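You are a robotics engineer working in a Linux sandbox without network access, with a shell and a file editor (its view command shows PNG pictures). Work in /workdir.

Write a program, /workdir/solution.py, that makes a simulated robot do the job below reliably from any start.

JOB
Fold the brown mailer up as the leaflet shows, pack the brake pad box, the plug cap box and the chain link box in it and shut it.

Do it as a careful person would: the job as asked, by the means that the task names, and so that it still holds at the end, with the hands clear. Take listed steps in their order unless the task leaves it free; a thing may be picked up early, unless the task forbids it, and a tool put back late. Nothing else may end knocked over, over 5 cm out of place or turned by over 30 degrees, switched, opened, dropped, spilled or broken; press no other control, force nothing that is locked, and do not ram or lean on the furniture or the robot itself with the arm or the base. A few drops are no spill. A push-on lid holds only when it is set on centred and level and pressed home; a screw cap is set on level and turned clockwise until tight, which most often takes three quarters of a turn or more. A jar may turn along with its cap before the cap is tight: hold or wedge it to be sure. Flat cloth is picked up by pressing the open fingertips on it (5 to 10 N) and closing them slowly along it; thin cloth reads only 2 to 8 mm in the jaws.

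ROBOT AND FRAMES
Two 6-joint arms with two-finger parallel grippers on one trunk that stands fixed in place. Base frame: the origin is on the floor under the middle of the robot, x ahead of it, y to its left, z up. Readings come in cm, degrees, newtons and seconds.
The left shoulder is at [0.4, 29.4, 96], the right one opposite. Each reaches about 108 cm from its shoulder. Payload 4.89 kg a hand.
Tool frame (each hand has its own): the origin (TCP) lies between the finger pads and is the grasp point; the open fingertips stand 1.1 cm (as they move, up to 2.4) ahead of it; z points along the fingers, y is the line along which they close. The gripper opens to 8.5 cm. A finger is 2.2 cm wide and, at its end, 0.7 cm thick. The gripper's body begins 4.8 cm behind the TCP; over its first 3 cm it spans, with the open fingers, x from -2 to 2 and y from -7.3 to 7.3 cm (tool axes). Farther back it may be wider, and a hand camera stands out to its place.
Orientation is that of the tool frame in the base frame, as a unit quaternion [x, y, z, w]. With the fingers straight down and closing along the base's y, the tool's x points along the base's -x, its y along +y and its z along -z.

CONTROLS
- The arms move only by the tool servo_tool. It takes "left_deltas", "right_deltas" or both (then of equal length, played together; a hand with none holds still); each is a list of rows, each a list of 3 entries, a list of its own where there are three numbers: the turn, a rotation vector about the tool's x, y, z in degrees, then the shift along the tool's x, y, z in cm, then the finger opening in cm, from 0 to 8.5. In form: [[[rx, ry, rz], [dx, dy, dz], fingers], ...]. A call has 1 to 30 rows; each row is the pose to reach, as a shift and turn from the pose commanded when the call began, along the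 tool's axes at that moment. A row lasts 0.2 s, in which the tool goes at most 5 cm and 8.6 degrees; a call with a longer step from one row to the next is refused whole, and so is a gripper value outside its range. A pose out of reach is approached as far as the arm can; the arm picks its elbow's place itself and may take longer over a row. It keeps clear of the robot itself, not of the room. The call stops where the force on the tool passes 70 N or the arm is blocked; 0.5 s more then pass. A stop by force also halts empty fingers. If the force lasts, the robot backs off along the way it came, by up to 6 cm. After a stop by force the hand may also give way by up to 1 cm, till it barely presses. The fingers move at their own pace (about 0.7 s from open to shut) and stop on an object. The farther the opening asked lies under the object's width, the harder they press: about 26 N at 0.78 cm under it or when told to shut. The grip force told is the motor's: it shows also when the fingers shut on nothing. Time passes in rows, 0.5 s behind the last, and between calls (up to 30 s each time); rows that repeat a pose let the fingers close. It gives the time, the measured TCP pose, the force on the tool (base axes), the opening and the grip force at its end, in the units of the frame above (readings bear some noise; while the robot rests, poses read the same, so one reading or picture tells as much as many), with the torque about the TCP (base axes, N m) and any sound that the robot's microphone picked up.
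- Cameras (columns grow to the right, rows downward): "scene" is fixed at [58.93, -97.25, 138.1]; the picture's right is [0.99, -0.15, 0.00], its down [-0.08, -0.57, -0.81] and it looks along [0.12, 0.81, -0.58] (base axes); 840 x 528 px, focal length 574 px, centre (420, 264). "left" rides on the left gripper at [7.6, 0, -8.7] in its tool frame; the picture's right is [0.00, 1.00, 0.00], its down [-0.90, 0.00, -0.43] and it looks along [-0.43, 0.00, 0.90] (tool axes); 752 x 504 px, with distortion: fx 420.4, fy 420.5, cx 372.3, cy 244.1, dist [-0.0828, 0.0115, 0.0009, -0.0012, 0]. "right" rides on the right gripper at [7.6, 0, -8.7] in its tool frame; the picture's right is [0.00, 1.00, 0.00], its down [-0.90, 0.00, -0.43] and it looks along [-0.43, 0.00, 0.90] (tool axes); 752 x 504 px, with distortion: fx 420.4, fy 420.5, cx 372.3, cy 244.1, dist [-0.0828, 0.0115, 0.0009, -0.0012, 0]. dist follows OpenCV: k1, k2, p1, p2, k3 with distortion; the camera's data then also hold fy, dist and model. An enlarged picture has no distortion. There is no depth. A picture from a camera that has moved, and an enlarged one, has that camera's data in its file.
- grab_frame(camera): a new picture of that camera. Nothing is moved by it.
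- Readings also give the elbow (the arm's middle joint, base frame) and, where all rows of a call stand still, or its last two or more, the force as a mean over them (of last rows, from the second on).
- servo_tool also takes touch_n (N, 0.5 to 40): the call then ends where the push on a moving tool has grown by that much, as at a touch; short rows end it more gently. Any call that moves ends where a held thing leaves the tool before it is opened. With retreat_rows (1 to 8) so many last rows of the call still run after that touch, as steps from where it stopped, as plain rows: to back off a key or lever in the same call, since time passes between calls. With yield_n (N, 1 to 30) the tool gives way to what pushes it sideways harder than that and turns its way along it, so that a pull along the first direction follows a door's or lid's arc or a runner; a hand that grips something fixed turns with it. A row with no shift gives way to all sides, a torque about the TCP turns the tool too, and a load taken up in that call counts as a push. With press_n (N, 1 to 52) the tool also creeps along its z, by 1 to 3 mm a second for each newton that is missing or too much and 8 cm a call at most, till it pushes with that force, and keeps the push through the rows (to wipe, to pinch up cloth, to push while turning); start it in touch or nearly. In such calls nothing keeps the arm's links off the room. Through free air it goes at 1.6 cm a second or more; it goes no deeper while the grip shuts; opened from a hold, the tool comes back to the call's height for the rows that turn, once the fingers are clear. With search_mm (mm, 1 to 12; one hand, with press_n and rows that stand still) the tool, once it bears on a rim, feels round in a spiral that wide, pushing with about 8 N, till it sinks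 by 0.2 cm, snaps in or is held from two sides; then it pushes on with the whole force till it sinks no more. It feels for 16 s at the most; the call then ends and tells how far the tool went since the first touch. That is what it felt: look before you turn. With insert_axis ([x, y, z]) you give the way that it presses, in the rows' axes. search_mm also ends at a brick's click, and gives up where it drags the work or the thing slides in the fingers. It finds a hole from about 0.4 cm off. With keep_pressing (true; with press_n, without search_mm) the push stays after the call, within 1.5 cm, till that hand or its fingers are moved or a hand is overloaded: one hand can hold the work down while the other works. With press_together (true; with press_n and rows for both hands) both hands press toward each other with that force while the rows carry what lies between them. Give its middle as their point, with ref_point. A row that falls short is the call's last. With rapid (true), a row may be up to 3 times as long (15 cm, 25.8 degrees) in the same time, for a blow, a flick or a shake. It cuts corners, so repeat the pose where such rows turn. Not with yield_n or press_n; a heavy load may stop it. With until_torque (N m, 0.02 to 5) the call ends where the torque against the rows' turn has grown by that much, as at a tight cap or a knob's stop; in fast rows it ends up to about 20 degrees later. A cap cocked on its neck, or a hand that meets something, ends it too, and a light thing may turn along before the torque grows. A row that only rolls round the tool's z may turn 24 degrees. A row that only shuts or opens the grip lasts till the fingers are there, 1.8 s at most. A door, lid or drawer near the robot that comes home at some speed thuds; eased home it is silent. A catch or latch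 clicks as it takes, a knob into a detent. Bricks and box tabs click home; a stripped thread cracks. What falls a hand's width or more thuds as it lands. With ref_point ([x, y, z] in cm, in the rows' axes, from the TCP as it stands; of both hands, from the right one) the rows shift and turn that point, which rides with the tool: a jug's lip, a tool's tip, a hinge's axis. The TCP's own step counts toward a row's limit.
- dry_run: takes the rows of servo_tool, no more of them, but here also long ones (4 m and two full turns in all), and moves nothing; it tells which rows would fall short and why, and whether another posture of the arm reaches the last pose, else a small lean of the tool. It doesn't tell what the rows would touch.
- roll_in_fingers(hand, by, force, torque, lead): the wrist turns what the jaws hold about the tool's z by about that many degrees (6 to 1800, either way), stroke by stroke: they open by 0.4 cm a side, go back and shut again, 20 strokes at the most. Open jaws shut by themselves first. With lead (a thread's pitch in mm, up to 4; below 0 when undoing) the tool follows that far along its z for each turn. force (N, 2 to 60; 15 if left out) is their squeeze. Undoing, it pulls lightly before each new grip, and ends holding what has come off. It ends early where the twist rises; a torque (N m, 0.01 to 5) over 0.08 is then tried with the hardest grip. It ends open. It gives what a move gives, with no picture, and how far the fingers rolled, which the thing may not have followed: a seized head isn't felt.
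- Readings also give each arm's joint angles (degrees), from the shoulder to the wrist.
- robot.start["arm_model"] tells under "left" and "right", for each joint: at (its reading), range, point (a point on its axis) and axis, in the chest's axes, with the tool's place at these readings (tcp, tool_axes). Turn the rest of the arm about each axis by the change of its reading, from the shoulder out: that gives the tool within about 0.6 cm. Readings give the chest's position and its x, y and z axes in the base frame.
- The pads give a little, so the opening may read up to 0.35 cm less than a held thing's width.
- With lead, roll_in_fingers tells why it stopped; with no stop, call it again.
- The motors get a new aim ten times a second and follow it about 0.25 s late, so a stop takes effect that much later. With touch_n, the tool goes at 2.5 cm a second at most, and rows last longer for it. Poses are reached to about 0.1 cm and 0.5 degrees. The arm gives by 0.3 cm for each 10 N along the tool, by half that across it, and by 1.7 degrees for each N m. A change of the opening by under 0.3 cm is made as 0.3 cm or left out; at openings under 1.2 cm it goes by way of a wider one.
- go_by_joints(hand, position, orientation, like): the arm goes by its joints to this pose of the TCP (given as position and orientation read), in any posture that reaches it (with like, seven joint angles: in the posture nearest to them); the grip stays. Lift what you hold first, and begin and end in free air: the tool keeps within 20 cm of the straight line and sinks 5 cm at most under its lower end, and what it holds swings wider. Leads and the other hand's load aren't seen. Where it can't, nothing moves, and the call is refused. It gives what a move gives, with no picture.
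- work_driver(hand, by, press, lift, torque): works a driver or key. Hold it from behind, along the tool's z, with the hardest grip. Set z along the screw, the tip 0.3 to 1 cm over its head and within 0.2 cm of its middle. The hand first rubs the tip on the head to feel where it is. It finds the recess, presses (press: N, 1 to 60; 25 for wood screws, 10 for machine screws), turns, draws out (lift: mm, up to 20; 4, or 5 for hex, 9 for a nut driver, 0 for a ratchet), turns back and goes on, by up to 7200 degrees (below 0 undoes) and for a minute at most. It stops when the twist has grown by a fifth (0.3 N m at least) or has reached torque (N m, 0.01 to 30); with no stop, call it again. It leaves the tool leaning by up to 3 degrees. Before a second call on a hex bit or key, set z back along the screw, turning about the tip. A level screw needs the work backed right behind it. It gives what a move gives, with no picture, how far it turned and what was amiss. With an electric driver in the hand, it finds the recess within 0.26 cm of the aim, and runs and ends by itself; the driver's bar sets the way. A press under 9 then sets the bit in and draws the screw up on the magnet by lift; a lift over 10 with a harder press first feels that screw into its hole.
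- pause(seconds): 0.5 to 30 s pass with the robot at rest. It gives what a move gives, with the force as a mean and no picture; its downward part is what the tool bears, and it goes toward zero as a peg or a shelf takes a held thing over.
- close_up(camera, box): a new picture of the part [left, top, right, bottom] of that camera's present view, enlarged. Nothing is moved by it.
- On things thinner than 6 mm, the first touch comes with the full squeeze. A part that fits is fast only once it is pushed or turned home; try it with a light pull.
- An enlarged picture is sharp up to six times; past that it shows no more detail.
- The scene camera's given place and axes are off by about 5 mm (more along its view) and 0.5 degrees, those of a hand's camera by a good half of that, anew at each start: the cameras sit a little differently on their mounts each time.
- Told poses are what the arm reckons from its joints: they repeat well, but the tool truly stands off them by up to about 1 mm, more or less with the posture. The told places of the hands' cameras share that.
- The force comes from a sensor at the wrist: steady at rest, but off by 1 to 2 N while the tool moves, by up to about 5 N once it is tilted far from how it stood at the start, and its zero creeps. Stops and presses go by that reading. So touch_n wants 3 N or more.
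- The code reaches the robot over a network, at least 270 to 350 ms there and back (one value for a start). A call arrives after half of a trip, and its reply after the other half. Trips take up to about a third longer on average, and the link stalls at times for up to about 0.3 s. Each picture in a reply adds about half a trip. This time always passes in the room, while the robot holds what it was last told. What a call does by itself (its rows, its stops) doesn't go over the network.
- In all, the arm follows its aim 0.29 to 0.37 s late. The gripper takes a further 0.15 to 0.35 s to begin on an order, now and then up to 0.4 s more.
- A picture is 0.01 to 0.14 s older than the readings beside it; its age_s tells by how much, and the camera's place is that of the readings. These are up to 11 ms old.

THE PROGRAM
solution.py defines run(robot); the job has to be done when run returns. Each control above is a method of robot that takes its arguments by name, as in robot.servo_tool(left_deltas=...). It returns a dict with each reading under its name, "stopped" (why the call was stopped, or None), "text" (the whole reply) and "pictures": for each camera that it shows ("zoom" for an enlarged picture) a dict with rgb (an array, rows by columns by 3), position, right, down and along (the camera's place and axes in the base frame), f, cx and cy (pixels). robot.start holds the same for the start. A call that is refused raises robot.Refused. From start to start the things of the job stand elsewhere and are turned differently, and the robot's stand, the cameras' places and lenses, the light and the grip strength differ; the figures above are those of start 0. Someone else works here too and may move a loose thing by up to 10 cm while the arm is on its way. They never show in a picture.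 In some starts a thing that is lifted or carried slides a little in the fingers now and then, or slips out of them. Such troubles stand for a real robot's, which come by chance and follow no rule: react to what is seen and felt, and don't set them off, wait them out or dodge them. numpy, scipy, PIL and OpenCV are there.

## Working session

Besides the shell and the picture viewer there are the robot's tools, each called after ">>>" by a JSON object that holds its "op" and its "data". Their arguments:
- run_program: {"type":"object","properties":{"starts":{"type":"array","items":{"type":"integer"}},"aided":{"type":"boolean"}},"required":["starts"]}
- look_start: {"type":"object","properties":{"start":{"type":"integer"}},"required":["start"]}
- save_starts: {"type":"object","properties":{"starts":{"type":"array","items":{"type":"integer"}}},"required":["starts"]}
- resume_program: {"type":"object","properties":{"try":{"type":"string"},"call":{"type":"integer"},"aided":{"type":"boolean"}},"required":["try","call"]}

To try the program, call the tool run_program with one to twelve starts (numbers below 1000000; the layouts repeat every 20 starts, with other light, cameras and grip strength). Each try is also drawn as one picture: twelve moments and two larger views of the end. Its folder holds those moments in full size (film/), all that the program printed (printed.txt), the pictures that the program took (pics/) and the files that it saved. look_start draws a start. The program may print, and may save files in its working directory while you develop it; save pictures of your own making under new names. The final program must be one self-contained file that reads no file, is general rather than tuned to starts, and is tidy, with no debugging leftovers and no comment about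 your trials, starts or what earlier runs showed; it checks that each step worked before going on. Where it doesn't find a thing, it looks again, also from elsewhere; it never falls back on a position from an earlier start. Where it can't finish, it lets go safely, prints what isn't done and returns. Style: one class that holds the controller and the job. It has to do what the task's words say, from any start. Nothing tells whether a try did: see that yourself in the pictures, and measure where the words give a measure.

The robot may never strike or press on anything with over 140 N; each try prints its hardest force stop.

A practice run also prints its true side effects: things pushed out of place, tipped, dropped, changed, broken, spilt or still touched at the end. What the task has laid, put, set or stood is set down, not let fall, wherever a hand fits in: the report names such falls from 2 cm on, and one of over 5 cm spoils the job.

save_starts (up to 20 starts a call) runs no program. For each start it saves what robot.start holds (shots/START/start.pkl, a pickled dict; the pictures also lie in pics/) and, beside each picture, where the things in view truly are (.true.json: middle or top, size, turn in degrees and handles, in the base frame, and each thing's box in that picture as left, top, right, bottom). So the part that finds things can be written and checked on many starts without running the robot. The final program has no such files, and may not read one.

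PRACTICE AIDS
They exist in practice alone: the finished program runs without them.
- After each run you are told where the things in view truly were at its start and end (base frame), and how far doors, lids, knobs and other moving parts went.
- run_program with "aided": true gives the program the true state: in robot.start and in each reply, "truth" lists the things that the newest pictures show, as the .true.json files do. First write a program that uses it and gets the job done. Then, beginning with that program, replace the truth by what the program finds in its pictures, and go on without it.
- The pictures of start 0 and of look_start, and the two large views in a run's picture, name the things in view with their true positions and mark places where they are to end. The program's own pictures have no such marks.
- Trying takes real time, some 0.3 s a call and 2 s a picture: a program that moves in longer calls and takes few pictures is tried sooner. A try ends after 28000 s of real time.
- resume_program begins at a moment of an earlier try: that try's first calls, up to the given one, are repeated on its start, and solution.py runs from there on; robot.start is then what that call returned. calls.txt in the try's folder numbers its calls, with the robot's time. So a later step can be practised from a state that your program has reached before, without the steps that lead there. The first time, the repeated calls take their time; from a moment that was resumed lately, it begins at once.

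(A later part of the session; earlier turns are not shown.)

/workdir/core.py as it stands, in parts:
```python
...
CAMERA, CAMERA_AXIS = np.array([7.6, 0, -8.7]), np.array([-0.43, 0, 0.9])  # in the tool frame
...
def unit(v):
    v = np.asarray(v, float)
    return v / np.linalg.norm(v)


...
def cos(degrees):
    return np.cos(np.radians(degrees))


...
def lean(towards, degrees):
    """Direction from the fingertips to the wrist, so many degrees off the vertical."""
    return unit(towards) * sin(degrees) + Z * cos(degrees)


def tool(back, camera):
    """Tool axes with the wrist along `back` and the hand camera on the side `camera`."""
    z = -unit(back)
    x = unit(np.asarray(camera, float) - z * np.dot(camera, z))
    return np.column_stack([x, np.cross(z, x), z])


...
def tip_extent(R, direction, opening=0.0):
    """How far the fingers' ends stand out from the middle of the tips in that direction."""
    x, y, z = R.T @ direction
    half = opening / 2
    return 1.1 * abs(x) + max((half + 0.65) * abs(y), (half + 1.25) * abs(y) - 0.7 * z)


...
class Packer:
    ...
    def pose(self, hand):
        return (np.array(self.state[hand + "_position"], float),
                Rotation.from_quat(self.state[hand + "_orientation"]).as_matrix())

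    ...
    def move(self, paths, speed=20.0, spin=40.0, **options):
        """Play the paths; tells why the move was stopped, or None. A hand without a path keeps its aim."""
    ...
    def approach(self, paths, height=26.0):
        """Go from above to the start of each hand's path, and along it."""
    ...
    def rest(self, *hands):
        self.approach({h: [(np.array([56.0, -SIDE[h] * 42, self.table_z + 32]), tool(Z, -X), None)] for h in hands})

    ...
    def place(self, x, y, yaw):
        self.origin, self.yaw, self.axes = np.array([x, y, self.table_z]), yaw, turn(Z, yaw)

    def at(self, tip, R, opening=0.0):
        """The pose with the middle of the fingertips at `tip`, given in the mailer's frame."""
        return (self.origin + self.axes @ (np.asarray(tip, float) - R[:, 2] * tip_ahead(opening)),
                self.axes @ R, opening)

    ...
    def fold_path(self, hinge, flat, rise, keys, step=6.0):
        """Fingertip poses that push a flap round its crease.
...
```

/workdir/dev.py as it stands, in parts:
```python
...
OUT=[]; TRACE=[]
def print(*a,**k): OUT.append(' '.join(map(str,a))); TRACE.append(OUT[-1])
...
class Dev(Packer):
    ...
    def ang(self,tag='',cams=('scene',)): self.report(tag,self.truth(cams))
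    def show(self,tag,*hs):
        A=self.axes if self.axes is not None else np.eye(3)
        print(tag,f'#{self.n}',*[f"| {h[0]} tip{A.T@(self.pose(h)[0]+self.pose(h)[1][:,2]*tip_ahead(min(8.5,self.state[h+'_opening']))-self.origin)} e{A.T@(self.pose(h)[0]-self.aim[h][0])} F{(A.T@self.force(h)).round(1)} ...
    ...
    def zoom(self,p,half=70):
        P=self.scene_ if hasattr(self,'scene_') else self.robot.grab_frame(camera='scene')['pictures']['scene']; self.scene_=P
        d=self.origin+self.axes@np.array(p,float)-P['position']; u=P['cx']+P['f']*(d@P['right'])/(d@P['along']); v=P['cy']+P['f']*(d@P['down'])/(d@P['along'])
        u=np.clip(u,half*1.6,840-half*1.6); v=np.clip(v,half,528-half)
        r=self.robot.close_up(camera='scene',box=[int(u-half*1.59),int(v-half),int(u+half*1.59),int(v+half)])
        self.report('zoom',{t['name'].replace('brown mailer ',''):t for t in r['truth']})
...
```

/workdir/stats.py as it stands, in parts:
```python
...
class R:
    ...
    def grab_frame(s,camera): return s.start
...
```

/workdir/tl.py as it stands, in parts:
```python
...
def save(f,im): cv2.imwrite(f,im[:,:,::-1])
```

View /workdir/runs/045_start212/film.png

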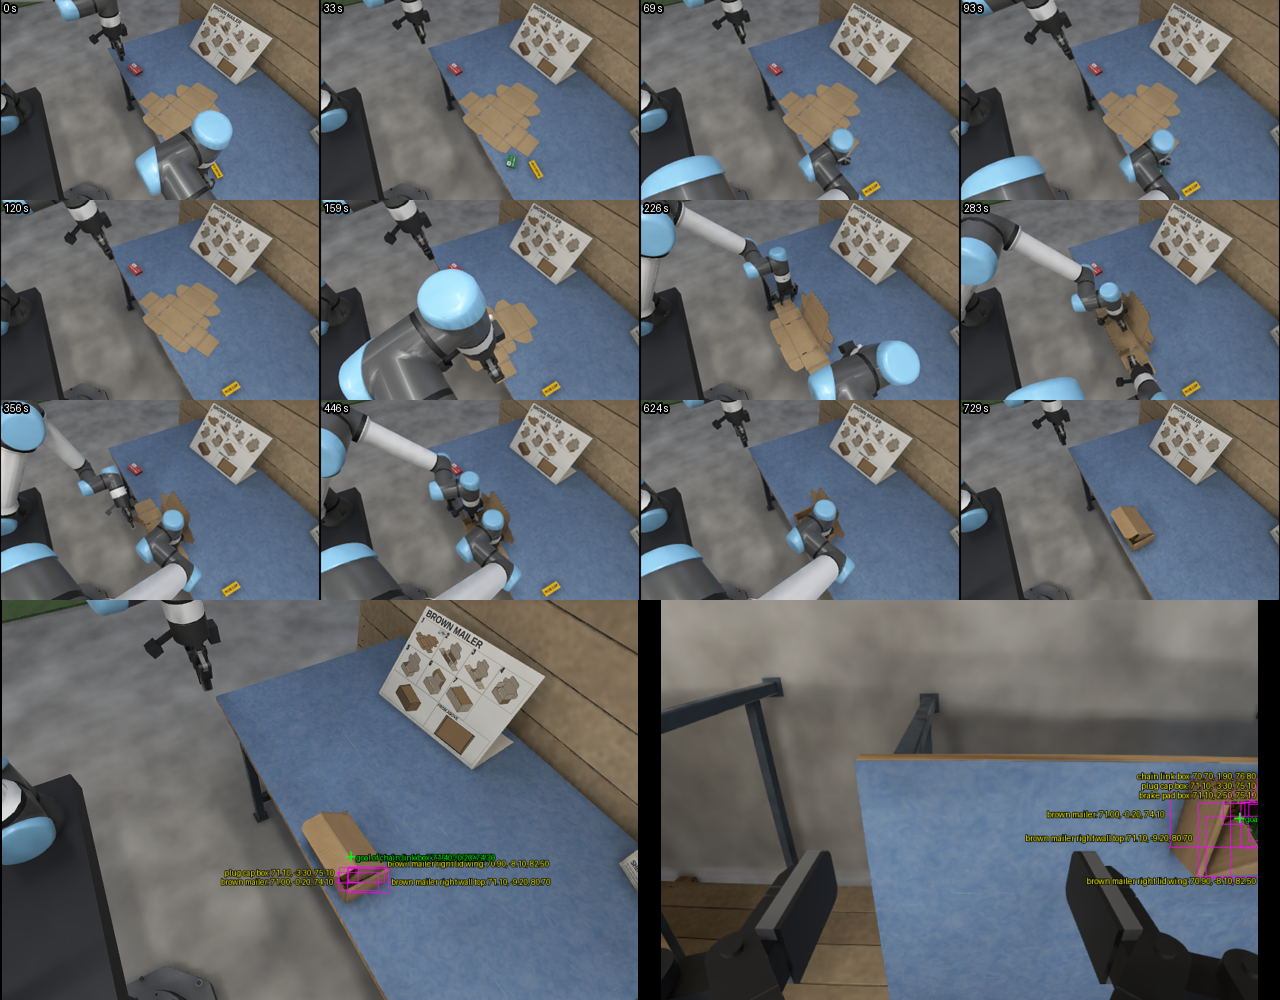

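```bash
cd /workdir && tail -75 runs/045_start212/calls.txt | awk '{printf "%s:%s:%s  ", $1,$2,substr($4,1,1)} END{print ""}'; echo; tail -62 runs/045_start216/calls.txt | awk '{printf "%s:%s:%s  ", $1,$2,substr($4,1,1)} END{print ""}'; ls runs/045_start212/pics | grep png | tail -8; cat mk.sh; cat dev.py; cat full.py
```

```text
177:525.3:s  178:527.0:s  179:527.4:g  180:530.6:s  181:533.8:s  182:537.0:s  183:537.4:g  184:539.0:s  185:541.3:s  186:544.2:s  187:545.8:s  188:551.7:s  189:552.1:g  190:554.7:s  191:557.4:s  192:559.9:s  193:562.3:s  194:564.1:s  195:564.5:g  196:567.0:s  197:570.1:s  198:572.7:s  199:573.1:g  200:574.6:s  201:576.8:s  202:579.8:s  203:581.4:s  204:586.3:s  205:586.7:g  206:589.4:s  207:592.1:s  208:594.8:s  209:596.4:s  210:598.1:s  211:598.5:g  212:601.8:s  213:606.0:s  214:608.5:s  215:608.9:g  216:609.6:g  217:612.5:s  218:616.5:s  219:616.8:g  220:620.5:s  221:623.6:s  222:629.1:s  223:633.9:s  224:639.0:s  225:642.0:s  226:643.6:s  227:648.6:s  228:653.4:s  229:658.3:s  230:665.3:s  231:666.7:s  232:668.0:s  233:675.0:s  234:676.3:s  235:681.6:s  236:688.6:s  237:689.9:s  238:692.2:s  239:696.6:s  240:698.6:s  241:703.3:s  242:706.3:s  243:708.3:s  244:710.1:s  245:714.4:s  246:717.8:s  247:718.2:g  248:720.0:s  249:722.4:s  250:724.3:s  251:729.0:s  

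172:502.0:s  173:503.6:s  174:507.1:s  175:507.5:g  176:510.3:s  177:512.8:s  178:515.4:s  179:516.9:s  180:518.7:s  181:519.0:g  182:521.3:s  183:524.4:s  184:527.8:s  185:528.1:g  186:529.6:s  187:531.8:s  188:534.7:s  189:536.3:s  190:541.6:s  191:541.9:g  192:544.4:s  193:546.9:s  194:549.5:s  195:551.1:s  196:552.9:s  197:553.2:g  198:555.5:s  199:558.8:s  200:561.3:s  201:561.6:g  202:562.1:g  203:565.1:s  204:568.9:s  205:569.2:g  206:572.7:s  207:575.9:s  208:580.6:s  209:585.3:s  210:590.3:s  211:593.3:s  212:594.9:s  213:599.9:s  214:604.6:s  215:609.5:s  216:616.5:s  217:617.8:s  218:619.2:s  219:626.1:s  220:627.3:s  221:631.9:s  222:638.8:s  223:640.2:s  224:641.6:s  225:646.1:s  226:648.0:s  227:654.0:s  228:656.0:s  229:657.8:s  230:661.9:s  231:665.2:s  232:665.5:g  233:669.5:s  
239_right.png
243_right.png
249_right.png
256_right.png
260_left.png
261_right.png
264_right.png
295_right.png
#!/bin/bash
# mk.sh [try call]... <<< 'def go(c): ...'
R=$(python3 - "$@" <<'P'
import pickle,glob,base64,sys
a=sys.argv[1:]; out=[]
for t,c in zip(a[::2],map(int,a[1::2])):
    d=glob.glob(f'runs/{t}*')[0]; L=pickle.load(open(d+'/state.pkl','rb')); n=max(k for k in L if k<=c)
    T=[float(l.split()[1]) for l in open(d+'/calls.txt') if l.split() and l.split()[0]==str(c)][0]
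    out.append((c,base64.b64encode(L[n]),T))
print(out)
P
)
(cat core.py dev.py; echo "RESUMES=$R"; cat -) > solution.py; python3 -m py_compile solution.py

np.set_printoptions(precision=2, suppress=True, linewidth=200)
import sys,pickle,base64,zlib,traceback,builtins
OUT=[]; TRACE=[]
def print(*a,**k): OUT.append(' '.join(map(str,a))); TRACE.append(OUT[-1])
SHORT = {'front wall':'F','back wall':'B','lid':'Lid','tuck flap':'Tuck'}
for s_,n_ in (('left','l'),('right','r')):
    for a_,b_ in (('front ear','FE'),('back ear','BE'),('outer wall','O'),('wall top','T'),('inner wall','I'),('lid wing','W')):
        SHORT[s_+' '+a_]=n_+b_
class Dev(Packer):
    def truth(self, cams=('scene',)):
        T={}
        for cam in cams:
            r=self.robot.grab_frame(camera=cam)
            if cam=='scene': self.scene_=r['pictures']['scene']
            for t in r.get('truth',[]): T[t['name'].replace('brown mailer ','')]=t
        self.T=T; return T
    def true_pose(self,T):
        t=T['brown mailer']; a=t['yaw']
        if 'left outer wall' in T and 'right outer wall' in T:
            v=np.array(T['right outer wall']['pivot'])-T['left outer wall']['pivot']; a=np.degrees(np.arctan2(v[1],v[0]))
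        return t['centre'][0],t['centre'][1],a
    def cheat(self,cams=('scene',)):
        T=self.truth(cams); p=self.true_pose(T); self.report('cheat',T); self.place(*p)
    def report(self,tag,T):
        s=' '.join(f"{SHORT[n]}={t['now']:.0f}" for n,t in sorted(T.items()) if 'now' in t and abs(t['now'])>1.5)
        d=''
        if 'brown mailer' in T:
            p=self.true_pose(T); d=f"pose {np.array(p)} tilt {T['brown mailer']['tilt']}"
            if self.origin is not None: d+=f" off {(self.axes.T@(np.array([p[0],p[1],74])-self.origin))[:2]} {wrap(p[2]-self.yaw):.1f}"
        if tag.startswith('pack'): d+=''.join(f" {n[:5]}{self.axes.T@(np.array(T[n]['centre'])-self.origin)}{wrap(T[n].get('yaw',0)-self.yaw-90,180):.0f}" for n in BOXES if n in T and tag[5:9]==n[:4])
        print(f'  [{tag}] #{self.n}',s,d)
    def ang(self,tag='',cams=('scene',)): self.report(tag,self.truth(cams))
    def show(self,tag,*hs):
        A=self.axes if self.axes is not None else np.eye(3)
        print(tag,f'#{self.n}',*[f"| {h[0]} tip{A.T@(self.pose(h)[0]+self.pose(h)[1][:,2]*tip_ahead(min(8.5,self.state[h+'_opening']))-self.origin)} e{A.T@(self.pose(h)[0]-self.aim[h][0])} F{(A.T@self.force(h)).round(1)} g{self.state[h+'_opening']}" for h in hs or HANDS])
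    def call(self,control,**a):
        r=super().call(control,**a)
        f=sys._getframe(1); names=[]
        while f and len(names)<2:
            if f.f_code.co_name not in ('call','move','_move','approach','shift','w'): names.append(f.f_code.co_name)
            f=f.f_back
        A=self.axes if self.axes is not None else np.eye(3)
        TRACE.append(f"{self.n} {names[0]} "+' '.join(f"|{h[0]} F{(A.T@self.force(h)).round(1)} e{(A.T@(self.pose(h)[0]-self.aim[h][0])).round(1) if 0 else ''} g{r[h+'_opening']}" for h in HANDS if h+'_deltas' in a))
        for l in r['text'].split('\n'):
            if 'out of reach' in l or not any(l.startswith(k) for k in ('left','right','time_s','chest')):
                if 'as was asked' not in l and 'stops so far' not in l and l.strip(): (TRACE.append if 'left the tool' in l and names[0] not in('carry','pick','set_down') else print)(f'   >> {self.n} {names[0]} {l[:150]}')
        return r
    def trace(self,zoom=None,half=110,hands=()):
        mv=self.move
        def m(paths,*a,**k):
            r=mv(paths,*a,**k); self.show('m',*hands)
            if zoom is not None: self.zoom(zoom,half)
            return r
        self.move=m
    def zoom(self,p,half=70):
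        P=self.scene_ if hasattr(self,'scene_') else self.robot.grab_frame(camera='scene')['pictures']['scene']; self.scene_=P
        d=self.origin+self.axes@np.array(p,float)-P['position']; u=P['cx']+P['f']*(d@P['right'])/(d@P['along']); v=P['cy']+P['f']*(d@P['down'])/(d@P['along'])
        u=np.clip(u,half*1.6,840-half*1.6); v=np.clip(v,half,528-half)
        r=self.robot.close_up(camera='scene',box=[int(u-half*1.59),int(v-half),int(u+half*1.59),int(v+half)])
        self.report('zoom',{t['name'].replace('brown mailer ',''):t for t in r['truth']})
    @property
    def n(self): return self.robot.n
class Counted:
    def __init__(s,r,n=0): s.r=r; s.n=n; s.start=r.start; s.Refused=r.Refused
    def __getattr__(s,k):
        f=getattr(s.r,k)
        def g(**a):
            s.n+=1; return f(**a)
        return g
LOG={}
def snap(c): LOG[c.n]=zlib.compress(pickle.dumps({k:v for k,v in c.__dict__.items() if k not in('robot','state','T','scene_') and not callable(v)}))
_mv=Packer.move
def _move(self,*a,**k):
    snap(self); r=_mv(self,*a,**k); snap(self); return r
Packer.move=_move
def watch(c,names,show=False):
    for n in names.split():
        def mk(f,n):
            def w(*a,**k):
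                r=f(*a,**k); tag=n+' '+' '.join(str(x)[:5] for x in a if isinstance(x,(str,int)))
                if show: (TRACE.append if n in('spot_box','find_box','find_blank') and r is not None else print)(f'   {tag} {c.n} {np.round(r*1.0,2) if r is not None else r}')
                else: c.ang(tag)
                return r
            return w
        setattr(c,n,mk(getattr(c,n),n))
def run(robot):
    RESUME=min(RESUMES,key=lambda r:abs(r[2]-robot.start['time_s'])) if RESUMES else None
    c=Dev(Counted(robot,RESUME[0] if RESUME else 0))
    if RESUME: c.__dict__.update(pickle.loads(zlib.decompress(base64.b64decode(RESUME[1])))); snap(c)
    try: go(c)
    except Exception: print(traceback.format_exc()[-600:]); builtins.print(OUT[-1][-150:])
    pickle.dump(LOG,open('state.pkl','wb')); open('log.txt','w').write('\n'.join(OUT)+'\n'); open('trace.txt','w').write('\n'.join(TRACE)+'\n')
def go(c):
    watch(c,'shove fold_front_wall fold_walls roll_side_wall pack fold_tuck back_up shut_lid')
    watch(c,'find_blank find_box find_tray mismatch folded spot_box',True)
    f=c.follow_slide
    def g(h,v):
        global fit
        F=fit
        def ff(*a):
            r=F(*a); print('   slide',r); return r
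        fit=ff; f(h,v); fit=F
    c.follow_slide=g
    c.run()
```

```bash
cd /workdir && python3 - <<'E'
from PIL import Image
d='runs/045_start212/'
a=Image.open(d+'pics/295_right.png').convert('RGB').crop((176,52,576,452)).resize((700,700),Image.LANCZOS)
import glob
b=Image.open(sorted(glob.glob(d+'film/*'))[-1]).convert('RGB').crop((280,190,410,320)).resize((700,700),Image.LANCZOS)
c=Image.open(d+'pics/264_right.png').convert('RGB')
e=Image.open(d+'pics/261_right.png').convert('RGB')
S=Image.new('RGB',(1504,1204)); S.paste(a,(0,0)); S.paste(b,(752,0)); S.paste(c,(0,700)); S.paste(e,(752,700)); S.save('t.png')
E
```

```text
(no output)
```

View /workdir/t.png

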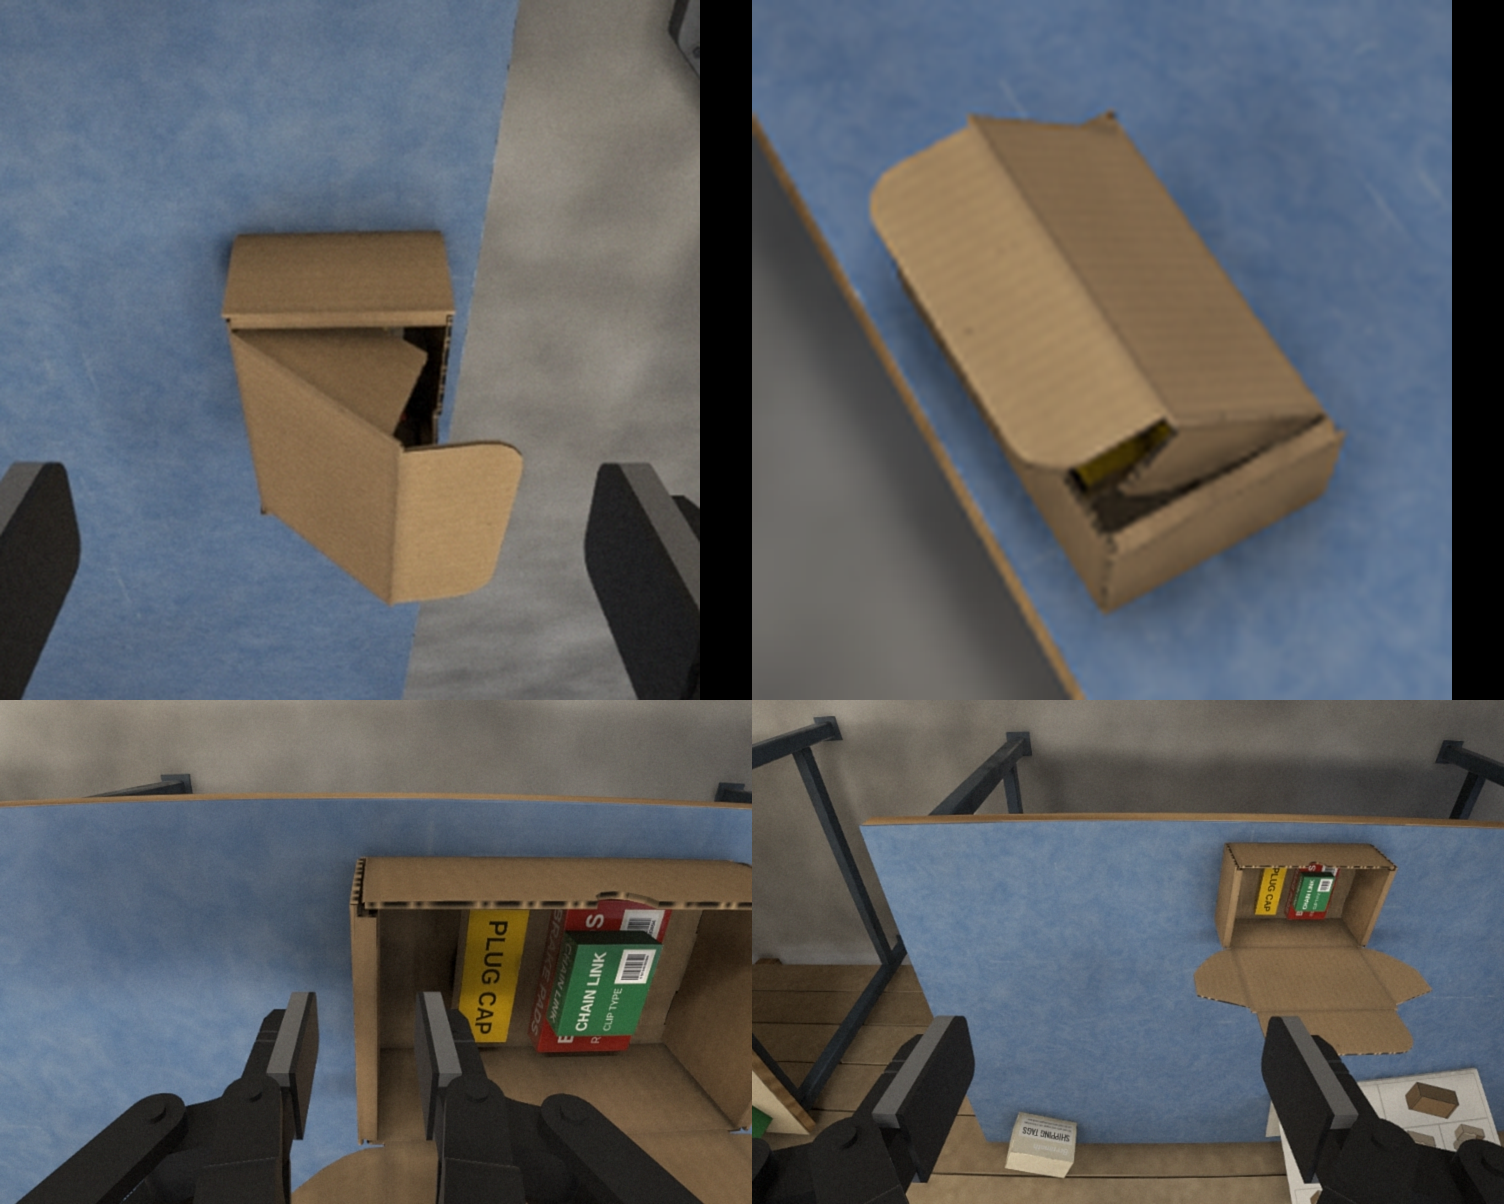

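```bash
cd /workdir && cp core.py core_v4_24tries.py && (cat core.py dev.py; echo "RESUMES=[]"; cat <<'E'
def go(c):
    builtins.print(c.robot.start['text'][:1500])
    c.place(71.0,-0.2,-89.3)
    c.ang('now')
    c.show('s')
    c.zoom([0,0,8],45)
    c.robot.grab_frame(camera='right'); c.robot.grab_frame(camera='left')
    builtins.print('\n'.join(OUT))
E
) > solution.py && python3 -m py_compile solution.py; python3 - <<'E'
import glob
# how often was the lid swing split into more calls in the unaided tries
for d in sorted(glob.glob('/workdir/runs/04[45]_*')):
    L=[l.split() for l in open(d+'/calls.txt')]
    T=[float(l[1]) for l in L]; g=max(i for i,l in enumerate(L) if l[3]=='grab_frame')
    g0=max(i for i,l in enumerate(L[:g]) if l[3]=='grab_frame')
    print(d[-3:],' '.join(f'{T[i]-T[i-1]:.1f}' for i in range(g0+1,g)))
E
```

```text
200 3.7 3.2 4.6 4.8 5.0 3.0 1.6 5.9 4.7 5.9 6.9 1.6 1.5 7.8 2.0 5.2 7.0 1.4 1.4 4.4 2.0 6.0 1.9 2.0 4.0 3.4
201 3.5 3.2 4.7 4.8 5.1 3.0 1.6 5.1 5.7 5.0 7.1 1.4 1.4 7.2 1.2 4.6 7.1 1.4 1.4 4.5 2.0 6.0 2.1 1.8 4.0 3.5
202 3.6 3.1 4.6 4.8 5.0 2.9 1.6 5.1 4.7 5.0 6.9 1.3 1.4 7.0 1.2 4.6 1.8 6.8 1.4 4.4 1.9 6.0 2.0 2.6 4.2 3.3
203 3.5 3.0 4.5 4.7 5.0 3.1 1.5 4.9 4.7 5.2 7.0 1.4 1.3 7.0 1.9 4.6 6.9 1.3 1.4 4.3 1.9 5.9 2.8 1.7 4.1 3.3
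204 3.6 3.2 4.6 4.8 5.1 2.9 1.7 5.0 4.8 5.0 7.0 1.4 1.4 7.0 1.2 5.2 7.0 1.5 1.4 4.4 2.0 6.0 2.2 1.8 4.0 3.5
205 3.6 3.2 5.4 4.8 5.0 3.2 1.6 4.9 4.8 5.0 6.9 1.3 1.5 7.0 1.2 4.5 7.9 1.3 1.4 4.3 2.0 6.0 2.0 1.7 3.9 3.4
206 3.7 3.2 4.7 5.0 5.1 3.3 1.6 5.1 4.9 2.8 3.6 7.2 1.4 1.4 7.3 1.4 4.7 7.1 1.5 1.4 4.5 2.1 6.2 2.1 1.9 4.3 3.4
207 3.6 2.9 5.4 5.6 5.0 2.9 1.7 5.1 4.7 5.0 6.9 1.4 1.3 6.9 1.2 4.6 6.9 1.4 1.3 4.4 1.9 6.0 1.9 1.7 4.2 3.3
208 3.6 3.0 4.5 4.7 5.0 2.8 1.5 5.0 4.7 2.3 3.9 6.9 1.4 1.4 6.9 1.2 4.5 1.9 6.7 1.5 4.3 1.9 6.0 1.9 1.7 4.1 3.3
209 4.7 3.3 4.7 4.9 5.0 3.1 1.7 5.2 4.9 2.3 2.5 2.9 7.0 1.5 1.5 7.0 1.3 4.7 7.0 1.5 1.5 4.5 2.1 6.1 2.1 1.8 4.3 3.5
210 3.6 3.0 4.5 4.8 4.9 3.0 1.7 4.9 4.8 4.9 7.0 1.3 1.4 7.1 1.1 5.3 6.9 1.4 1.3 4.4 1.9 6.0 2.0 1.9 3.9 3.4
211 3.6 3.2 5.5 5.6 5.0 3.0 1.5 5.0 4.9 2.2 3.6 7.0 1.4 1.5 7.0 1.3 4.6 7.0 1.4 1.3 4.4 2.0 6.0 2.0 1.9 4.0 3.4
212 3.7 3.1 5.5 4.8 5.1 3.0 1.6 5.0 4.8 4.9 7.0 1.4 1.3 7.0 1.3 5.3 7.0 1.3 2.3 4.4 2.0 4.7 3.0 2.0 1.8 4.3 3.4
213 3.6 3.4 4.8 4.8 5.1 2.9 1.6 5.0 4.8 3.0 2.9 6.9 1.4 1.4 7.0 1.1 4.6 7.0 1.3 1.4 4.4 2.0 5.9 2.0 1.8 3.9 3.4
214 3.5 2.9 4.5 4.7 4.9 2.9 1.5 4.8 4.7 2.4 3.7 6.9 1.3 1.3 6.9 1.1 5.1 6.9 1.3 1.3 4.3 1.9 5.9 1.8 1.7 3.9 3.3
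215 3.6 2.9 4.8 4.8 4.9 3.0 1.7 5.0 4.8 1.8 4.0 7.0 1.4 1.4 7.0 1.2 4.6 7.0 1.3 1.4 4.4 1.9 6.0 2.0 1.7 4.0 3.6
216 3.5 3.2 4.7 4.7 5.0 3.0 1.6 5.0 4.7 4.9 7.0 1.3 1.4 6.9 1.2 4.6 6.9 1.4 1.4 4.5 1.9 6.0 2.0 1.8 4.1 3.3
217 3.6 3.1 4.5 4.7 4.9 2.9 1.5 5.8 4.7 5.8 6.9 1.3 1.3 7.0 1.1 4.6 6.9 1.3 1.3 4.3 1.9 6.0 1.9 2.5 4.8 3.3
218 3.8 3.2 4.8 4.9 5.1 3.2 1.6 5.2 4.9 5.0 7.1 1.7 1.5 7.1 1.4 4.6 7.2 1.5 1.5 4.5 2.2 6.1 2.1 2.0 4.3 3.5
219 3.7 3.2 4.7 4.9 5.1 3.2 1.6 5.1 4.9 2.3 4.1 7.0 1.5 1.5 7.0 1.3 4.7 1.8 7.1 1.5 4.4 2.1 6.1 2.1 1.8 4.1 3.4
224 3.6 3.0 4.7 4.7 5.0 2.9 2.5 5.1 4.7 4.9 7.0 1.3 1.3 7.8 2.1 5.1 1.8 7.0 1.4 5.2 1.9 6.0 2.0 2.6 4.1 3.3
231 3.6 3.1 4.6 4.8 5.1 3.0 1.6 5.1 4.8 5.0 7.0 1.5 1.4 7.0 1.2 5.3 1.8 7.0 1.6 4.4 2.0 6.1 2.0 1.8 4.0 3.5
246 3.6 2.9 4.7 4.8 5.0 3.1 1.5 5.0 4.8 5.0 7.0 1.4 1.5 7.8 1.2 4.7 7.0 1.6 1.6 4.4 1.9 6.0 2.0 1.8 4.2 4.3
269 3.5 3.1 4.5 4.7 4.9 2.9 1.5 4.9 4.7 4.9 6.9 1.4 1.2 7.1 1.1 4.5 6.9 1.3 1.3 4.3 1.9 5.9 1.9 1.7 4.1 3.3
```

>>> {"op": "resume_program", "data": {"try": "045_start212", "call": 241, "aided": true}}

```text
start 212: the program ran to its end; ended at 706 s after 4 calls; force stops 0; side effects: parts mailer lid is still touched; picture: runs/046_start212/film.png
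truly, at the start (base frame, cm): brown mailer middle [75.5, 3.9, 74.1], turned -70.0 degrees; brake pad box middle [71.3, 46.9, 74.8], turned 102.0 degrees; brown mailer inside top [75.9, 4.0, 74.3], turned -70.0 degrees; plug cap box middle [77.9, -25.6, 74.8], turned 86.0 degrees; chain link box middle [70.6, -17.8, 74.8], turned -137.0 degrees; brown mailer right front ear middle [71.1, -9.9, 74.1], turned to -0.0 degrees (shut 90.0, open 0.0); brown mailer left inner wall middle [68.9, 22.5, 74.1], turned to 0.0 degrees (shut 90.0, open 0.0); brown mailer left wall top middle [70.1, 19.1, 74.1], turned to 0.0 degrees (shut 90.0, open 0.0); brown mailer right inner wall middle [82.1, -14.7, 74.1], turned to 0.0 degrees (shut 90.0, open 0.0); brown mailer left outer wall middle [71.3, 15.8, 74.1], turned to -0.0 degrees (shut 90.0, open 0.0); brown mailer right wall top middle [81.0, -11.4, 74.1], turned to 0.0 degrees (shut 90.0, open 0.0); brown mailer left front ear middle [63.4, 11.8, 74.1], turned to -0.0 degrees (shut 90.0, open 0.0); brown mailer right outer wall middle [79.8, -8.0, 74.1], turned to -0.0 degrees (shut 90.0, open 0.0); brown mailer front wall middle [67.2, 0.9, 74.1], turned to 0.0 degrees (shut 90.0, open 0.0); brown mailer left back ear middle [79.9, 17.7, 74.1], turned to 0.0 degrees (shut 90.0, open 0.0); brown mailer right back ear middle [87.6, -4.0, 74.1], turned to 0.0 degrees (shut 90.0, open 0.0)
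truly, at the end (base frame, cm): brown mailer middle [71.3, -0.2, 74.1], turned -88.0 degrees; brown mailer back wall middle [76.9, 0.0, 77.4], turned to 91.2 degrees (shut 90.0, open 0.0); brown mailer tuck flap middle [63.8, -0.4, 80.9], turned to 49.1 degrees (shut 90.0, open 0.0); brown mailer lid middle [71.4, -0.1, 81.7], turned to 77.8 degrees (shut 90.0, open 0.0); brown mailer front wall middle [65.6, -0.3, 77.4], turned to 89.5 degrees (shut 90.0, open 0.0); brown mailer left lid wing middle [70.8, 7.5, 79.4], turned to 103.2 degrees (shut 90.0, open 0.0); brown mailer left inner wall middle [71.1, 8.5, 77.6], turned to 99.3 degrees (shut 90.0, open 0.0); brown mailer left outer wall middle [71.1, 9.2, 77.4], turned to 89.7 degrees (shut 90.0, open 0.0); brown mailer left wall top middle [71.1, 8.9, 80.7], turned to 80.0 degrees (shut 90.0, open 0.0); brown mailer right lid wing middle [71.2, -8.1, 79.4], turned to 96.9 degrees (shut 90.0, open 0.0); brown mailer right wall top middle [71.6, -9.2, 80.7], turned to 81.4 degrees (shut 90.0, open 0.0); brown mailer right front ear middle [68.4, -9.2, 77.3], turned to 89.5 degrees (shut 90.0, open 0.0); brown mailer right inner wall middle [71.5, -8.8, 77.6], turned to 97.9 degrees (shut 90.0, open 0.0); brown mailer right outer wall middle [71.6, -9.5, 77.4], turned to 89.6 degrees (shut 90.0, open 0.0)
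truly, parts that move: brown mailer right front ear turns from 90 (shut) to 0 (open) degrees: -0 at the start, -61.7 to 168.7 on the way, 89.5 at the end; brown mailer left inner wall turns from 90 (shut) to 0 (open) degrees: 0 at the start, 0 to 110.1 on the way, 99.3 at the end; brown mailer left wall top turns from 90 (shut) to 0 (open) degrees: 0 at the start, -0.5 to 90 on the way, 80 at the end; brown mailer right inner wall turns from 90 (shut) to 0 (open) degrees: 0 at the start, 0 to 107.6 on the way, 97.9 at the end; brown mailer left outer wall turns from 90 (shut) to 0 (open) degrees: -0 at the start, -0 to 90.4 on the way, 89.7 at the end; brown mailer right wall top turns from 90 (shut) to 0 (open) degrees: 0 at the start, 0 to 99.4 on the way, 81.4 at the end; brown mailer left front ear turns from 90 (shut) to 0 (open) degrees: -0 at the start, -61.7 to 167.9 on the way, 89.5 at the end; brown mailer right outer wall turns from 90 (shut) to 0 (open) degrees: -0 at the start, -0 to 90.3 on the way, 89.6 at the end
time_s: 703.3
left_position: [78.82, 4.27, 78.32]
left_orientation: [0.067, 0.897, -0.412, -0.147]
left_wrist_force: [2.1, -0.3, 0.8]
left_ft_torque: [0.09, 0.01, 0.01]
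left_opening: 0.0
left_finger_force: 18.9
left_joint angles: [4.9, 63.2, 0.0, 54.2, 94.9, 41.9, -13.9]
left_elbow: [43.71, 38.09, 115.09]
right_position: [67.0, -0.81, 85.8]
right_orientation: [0.685, -0.684, 0.175, -0.177]
right_wrist_force: [-5.1, -0.6, 3.6]
right_ft_torque: [0.04, -0.13, -0.06]
right_opening: 4.03
right_finger_force: 2.2
right_joint angles: [27.8, 37.1, 0.0, 96.9, 160.0, 102.9, -65.3]
right_elbow: [28.4, -29.4, 129.9]
right joints allow a turn about the tool's z of: [240.0, -110.0]
chest position: [0.0, 0.0, 96.0]
chest axes: [[1.0, 0.0, 0.0001], [0.0, 1.0, 0.0], [-0.0001, 0.0, 1.0]]
stopped in row 17 (right hand): the held thing left the tool; the commanded pose is now the measured one
  [now] #1 B=90 F=90 lBE=90 lI=99 lW=103 lO=90 lT=80 Lid=66 rW=97 rT=81 Tuck=55 pose [ 71.3  -0.1 -89. ] tilt 0 off [-0.1  0.3] 0.3
s #1 | l tip[-2.66  7.09  2.84] e[0. 0. 0.] F[0.3 2.1 0.8] g0.0 | r tip[ 0.57 -2.93  9.85] e[0. 0. 0.] F[ 0.5 -5.1  3.6] g4.03
  [zoom] #2 B=90 F=90 lBE=90 lI=99 lW=103 lO=90 lT=80 Lid=70 rW=97 rT=81 Tuck=54 pose [ 71.4  -0.2 -88. ] tilt 0 off [0.  0.4] 1.3
```

```bash
cd /workdir && cp core.py solution.py; ls runs/046_start212/pics | tail -12; python3 - <<'E'
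from PIL import Image
import glob
d='runs/046_start212/pics/'
fs=sorted(glob.glob(d+'*.png'))[-3:]
print(fs)
S=Image.new('RGB',(1600,1040))
for f,p in zip(fs,((0,0),(840,0),(840,520))): S.paste(Image.open(f).convert('RGB'),p)
S.save('t.png')
E
```

```text
291_scene.json
291_scene.png
292_zoom.json
292_zoom.png
293_right.json
293_right.png
294_left.json
294_left.png
['runs/046_start212/pics/292_zoom.png', 'runs/046_start212/pics/293_right.png', 'runs/046_start212/pics/294_left.png']
```

View /workdir/t.png

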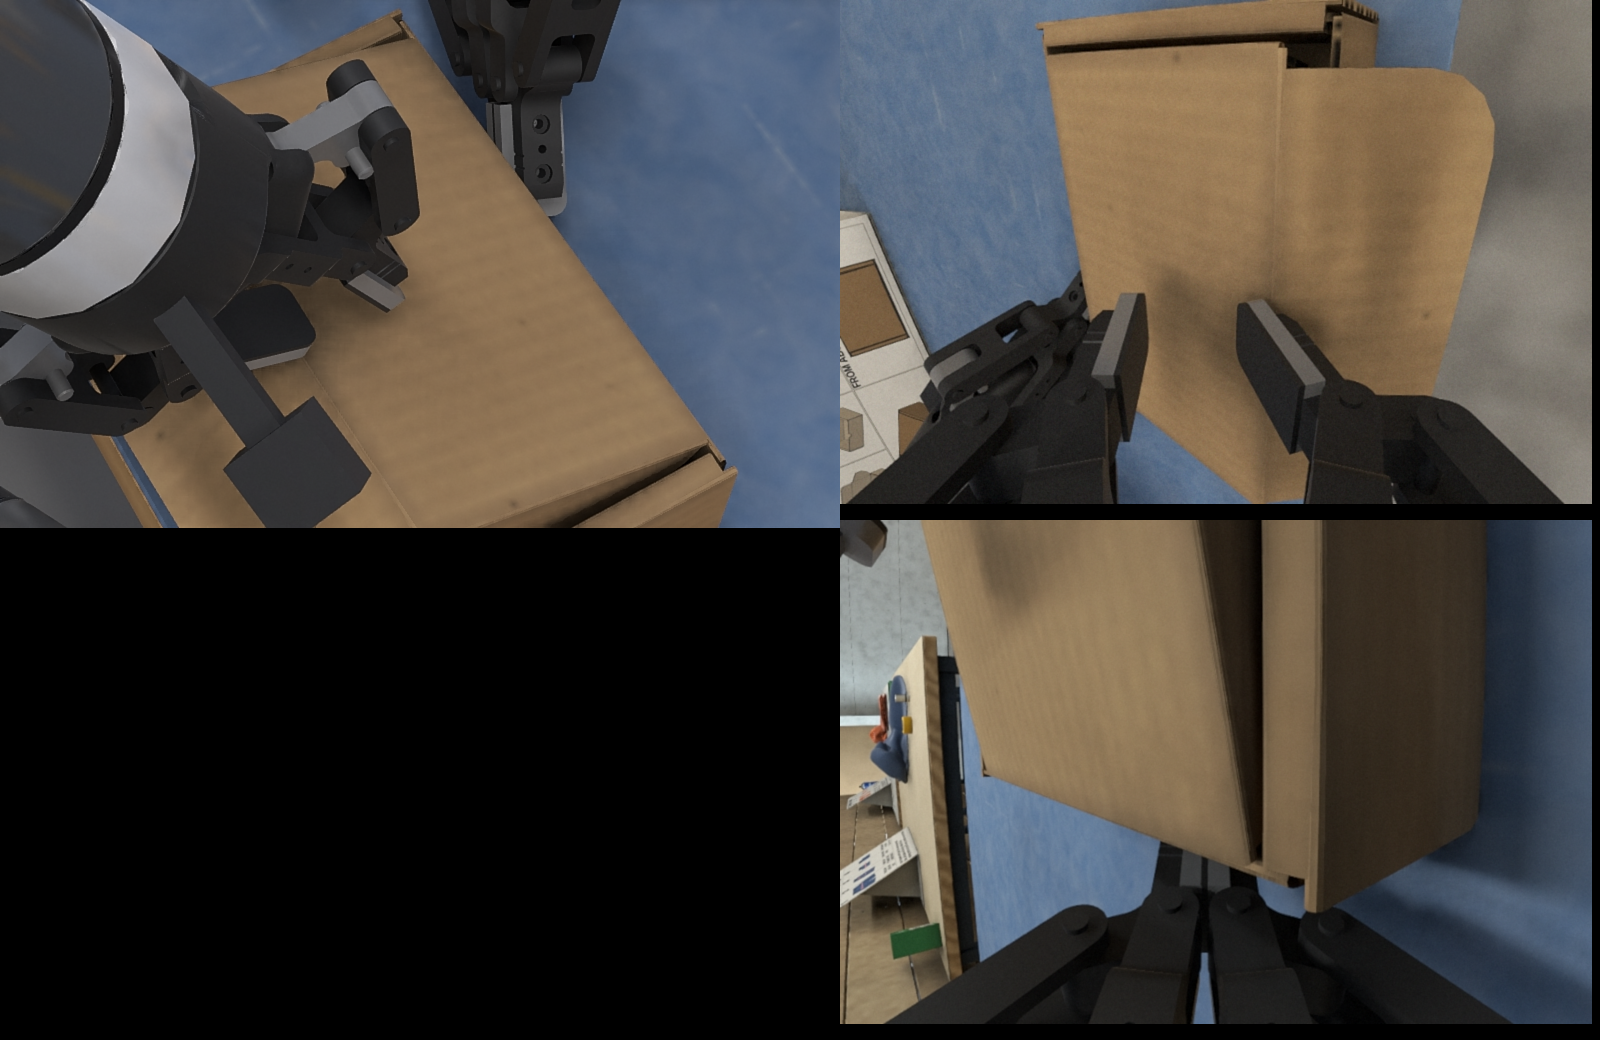

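```bash
cd /workdir && cat ed.py && cat > mk2.sh <<'E'
#!/bin/bash
# dev build for resumes of 045_start212 at call 247 (right hand at its look pose)
(cat core.py dev.py; cat <<'P'
RESUMES=[]
def setup(c):
    p,R=c.pose('right'); out=unit(R[:,0]*[1,1,0]); t=p+R@(CAMERA+CAMERA_AXIS*42)-out*5-Z*4
    c.table_z=t[2]; c.place(t[0],t[1],np.degrees(np.arctan2(out[1],out[0]))); c.edge=t[0]-8
    print('origin',c.origin,c.yaw)
P
cat -) > solution.py; python3 -m py_compile solution.py
E
chmod +x mk2.sh; ./mk2.sh <<'E'
def go(c):
    setup(c); c.ang('start'); c.zoom([0,0,8],60)
    c.rest('right')
    R=tool(lean(-X,68),Z); spot=[-9.05-1.1*R[0,0]*-1*0,-4.4]
    def on(above,dx=0): return c.at([-9.05+1.1*cos(68)+dx,-4.4,6.8+above+tip_extent(R,-Z)],R)
    c.approach({'left':[on(2,-6),on(0.8)]},height=16); c.show('above'); c.zoom([0,0,8],60)
    p,RR,g=on(0)
    c.move({'left':[(p,RR,g),(p-Z*0.6,RR,g)]},speed=3); c.show('press'); c.zoom([0,0,8],60)
    hinge, side = np.array([0, 5.7, 6.66]), lean(X, 60)
    def arc(a,b,r0=13,r1=13): return c.fold_path(hinge,-Y,Z,[(a,r0,6*X,side,Z),(b,r1,6*X,side,Z)])
    path=arc(5,25,14.5,13)
    p,RR,g=path[0]
    c.approach({'right':[(p+c.axes@X*8,RR,g),path[0]]},height=16); c.show('under'); c.zoom([0,0,8],60)
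    c.move({'right':path+arc(25,60)},speed=8); c.show('60'); c.zoom([0,0,8],60)
    for a in (80,95,110,125):
        c.move({'right':arc(60,a)},speed=10); c.show(str(a)); c.ang(str(a))
        c.move({'right':arc(a,45)},speed=10); c.ang('  back')
        c.move({'right':arc(45,60)},speed=10)
    c.zoom([0,0,8],60)
E
```

```text
s=open('/workdir/core.py').read()
def rep(a,b):
    global s
    assert s.count(a)==1,(s.count(a),a); s=s.replace(a,b)
def between(a,b,new):
    global s
    i=s.index(a); j=s.index(b,i) if b else len(s); s=s[:i]+new+s[j:]
def done(): open('/workdir/core.py','w').write(s)
```

>>> {"op": "resume_program", "data": {"try": "045_start212", "call": 247, "aided": true}}

```text
start 212: the program ran to its end; ended at 779 s after 32 calls; force stops 0; side effects: none; picture: runs/047_start212/film.png
truly, at the start (base frame, cm): brown mailer middle [75.5, 3.9, 74.1], turned -70.0 degrees; brake pad box middle [71.3, 46.9, 74.8], turned 102.0 degrees; brown mailer inside top [75.9, 4.0, 74.3], turned -70.0 degrees; plug cap box middle [77.9, -25.6, 74.8], turned 86.0 degrees; chain link box middle [70.6, -17.8, 74.8], turned -137.0 degrees; brown mailer right front ear middle [71.1, -9.9, 74.1], turned to -0.0 degrees (shut 90.0, open 0.0); brown mailer left inner wall middle [68.9, 22.5, 74.1], turned to 0.0 degrees (shut 90.0, open 0.0); brown mailer left wall top middle [70.1, 19.1, 74.1], turned to 0.0 degrees (shut 90.0, open 0.0); brown mailer right inner wall middle [82.1, -14.7, 74.1], turned to 0.0 degrees (shut 90.0, open 0.0); brown mailer left outer wall middle [71.3, 15.8, 74.1], turned to -0.0 degrees (shut 90.0, open 0.0); brown mailer right wall top middle [81.0, -11.4, 74.1], turned to 0.0 degrees (shut 90.0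, open 0.0); brown mailer left front ear middle [63.4, 11.8, 74.1], turned to -0.0 degrees (shut 90.0, open 0.0); brown mailer right outer wall middle [79.8, -8.0, 74.1], turned to -0.0 degrees (shut 90.0, open 0.0); brown mailer front wall middle [67.2, 0.9, 74.1], turned to 0.0 degrees (shut 90.0, open 0.0); brown mailer left back ear middle [79.9, 17.7, 74.1], turned to 0.0 degrees (shut 90.0, open 0.0); brown mailer right back ear middle [87.6, -4.0, 74.1], turned to 0.0 degrees (shut 90.0, open 0.0)
truly, at the end (base frame, cm): brown mailer middle [79.5, -0.2, 74.1], turned -41.0 degrees; brake pad box middle [77.6, 1.7, 75.1], turned -131.0 degrees; brown mailer inside top [79.8, 0.1, 74.3], turned -41.0 degrees; plug cap box middle [82.0, -2.2, 75.1], turned 49.0 degrees; chain link box middle [77.8, 1.0, 76.8], turned -130.0 degrees; brown mailer left wall top middle [72.7, 5.6, 80.7], turned to 79.9 degrees (shut 90.0, open 0.0); brown mailer left outer wall middle [72.4, 5.8, 77.4], turned to 89.7 degrees (shut 90.0, open 0.0); brown mailer left inner wall middle [73.0, 5.4, 77.6], turned to 99.3 degrees (shut 90.0, open 0.0); brown mailer left lid wing middle [74.3, 5.4, 84.2], turned to 103.0 degrees (shut 90.0, open 0.0); brown mailer tuck flap middle [77.8, -2.3, 90.8], turned to 44.8 degrees (shut 90.0, open 0.0); brown mailer front wall middle [75.9, -4.5, 77.4], turned to 90.4 degrees (shut 90.0, open 0.0); brown mailer lid middle [81.5, 2.0, 85.4], turned to 31.3 degrees (shut 90.0, open 0.0); brown mailer back wall middle [83.2, 4.1, 77.4], turned to 89.2 degrees (shut 90.0, open 0.0); brown mailer right lid wing middle [86.1, -4.7, 84.2], turned to 96.5 degrees (shut 90.0, open 0.0); brown mailer right wall top middle [86.4, -6.1, 80.7], turned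 to 81.7 degrees (shut 90.0, open 0.0); brown mailer right front ear middle [84.4, -8.5, 77.2], turned to 89.5 degrees (shut 90.0, open 0.0)
truly, parts that move: brown mailer right front ear turns from 90 (shut) to 0 (open) degrees: -0 at the start, -0 to 89.5 on the way, 89.5 at the end; brown mailer left inner wall turns from 90 (shut) to 0 (open) degrees: 0 at the start, 0 to 99.3 on the way, 99.3 at the end; brown mailer left wall top turns from 90 (shut) to 0 (open) degrees: 0 at the start, 0 to 80 on the way, 79.9 at the end; brown mailer right inner wall turns from 90 (shut) to 0 (open) degrees: 0 at the start, 0 to 97.7 on the way, 97.6 at the end; brown mailer left outer wall turns from 90 (shut) to 0 (open) degrees: -0 at the start, -0 to 89.7 on the way, 89.7 at the end; brown mailer right wall top turns from 90 (shut) to 0 (open) degrees: 0 at the start, 0 to 81.7 on the way, 81.7 at the end; brown mailer left front ear turns from 90 (shut) to 0 (open) degrees: -0 at the start, -0 to -0 on the way, -0 at the end; brown mailer right outer wall turns from 90 (shut) to 0 (open) degrees: -0 at the start, -0 to 89.6 on the way, 89.6 at the end
```

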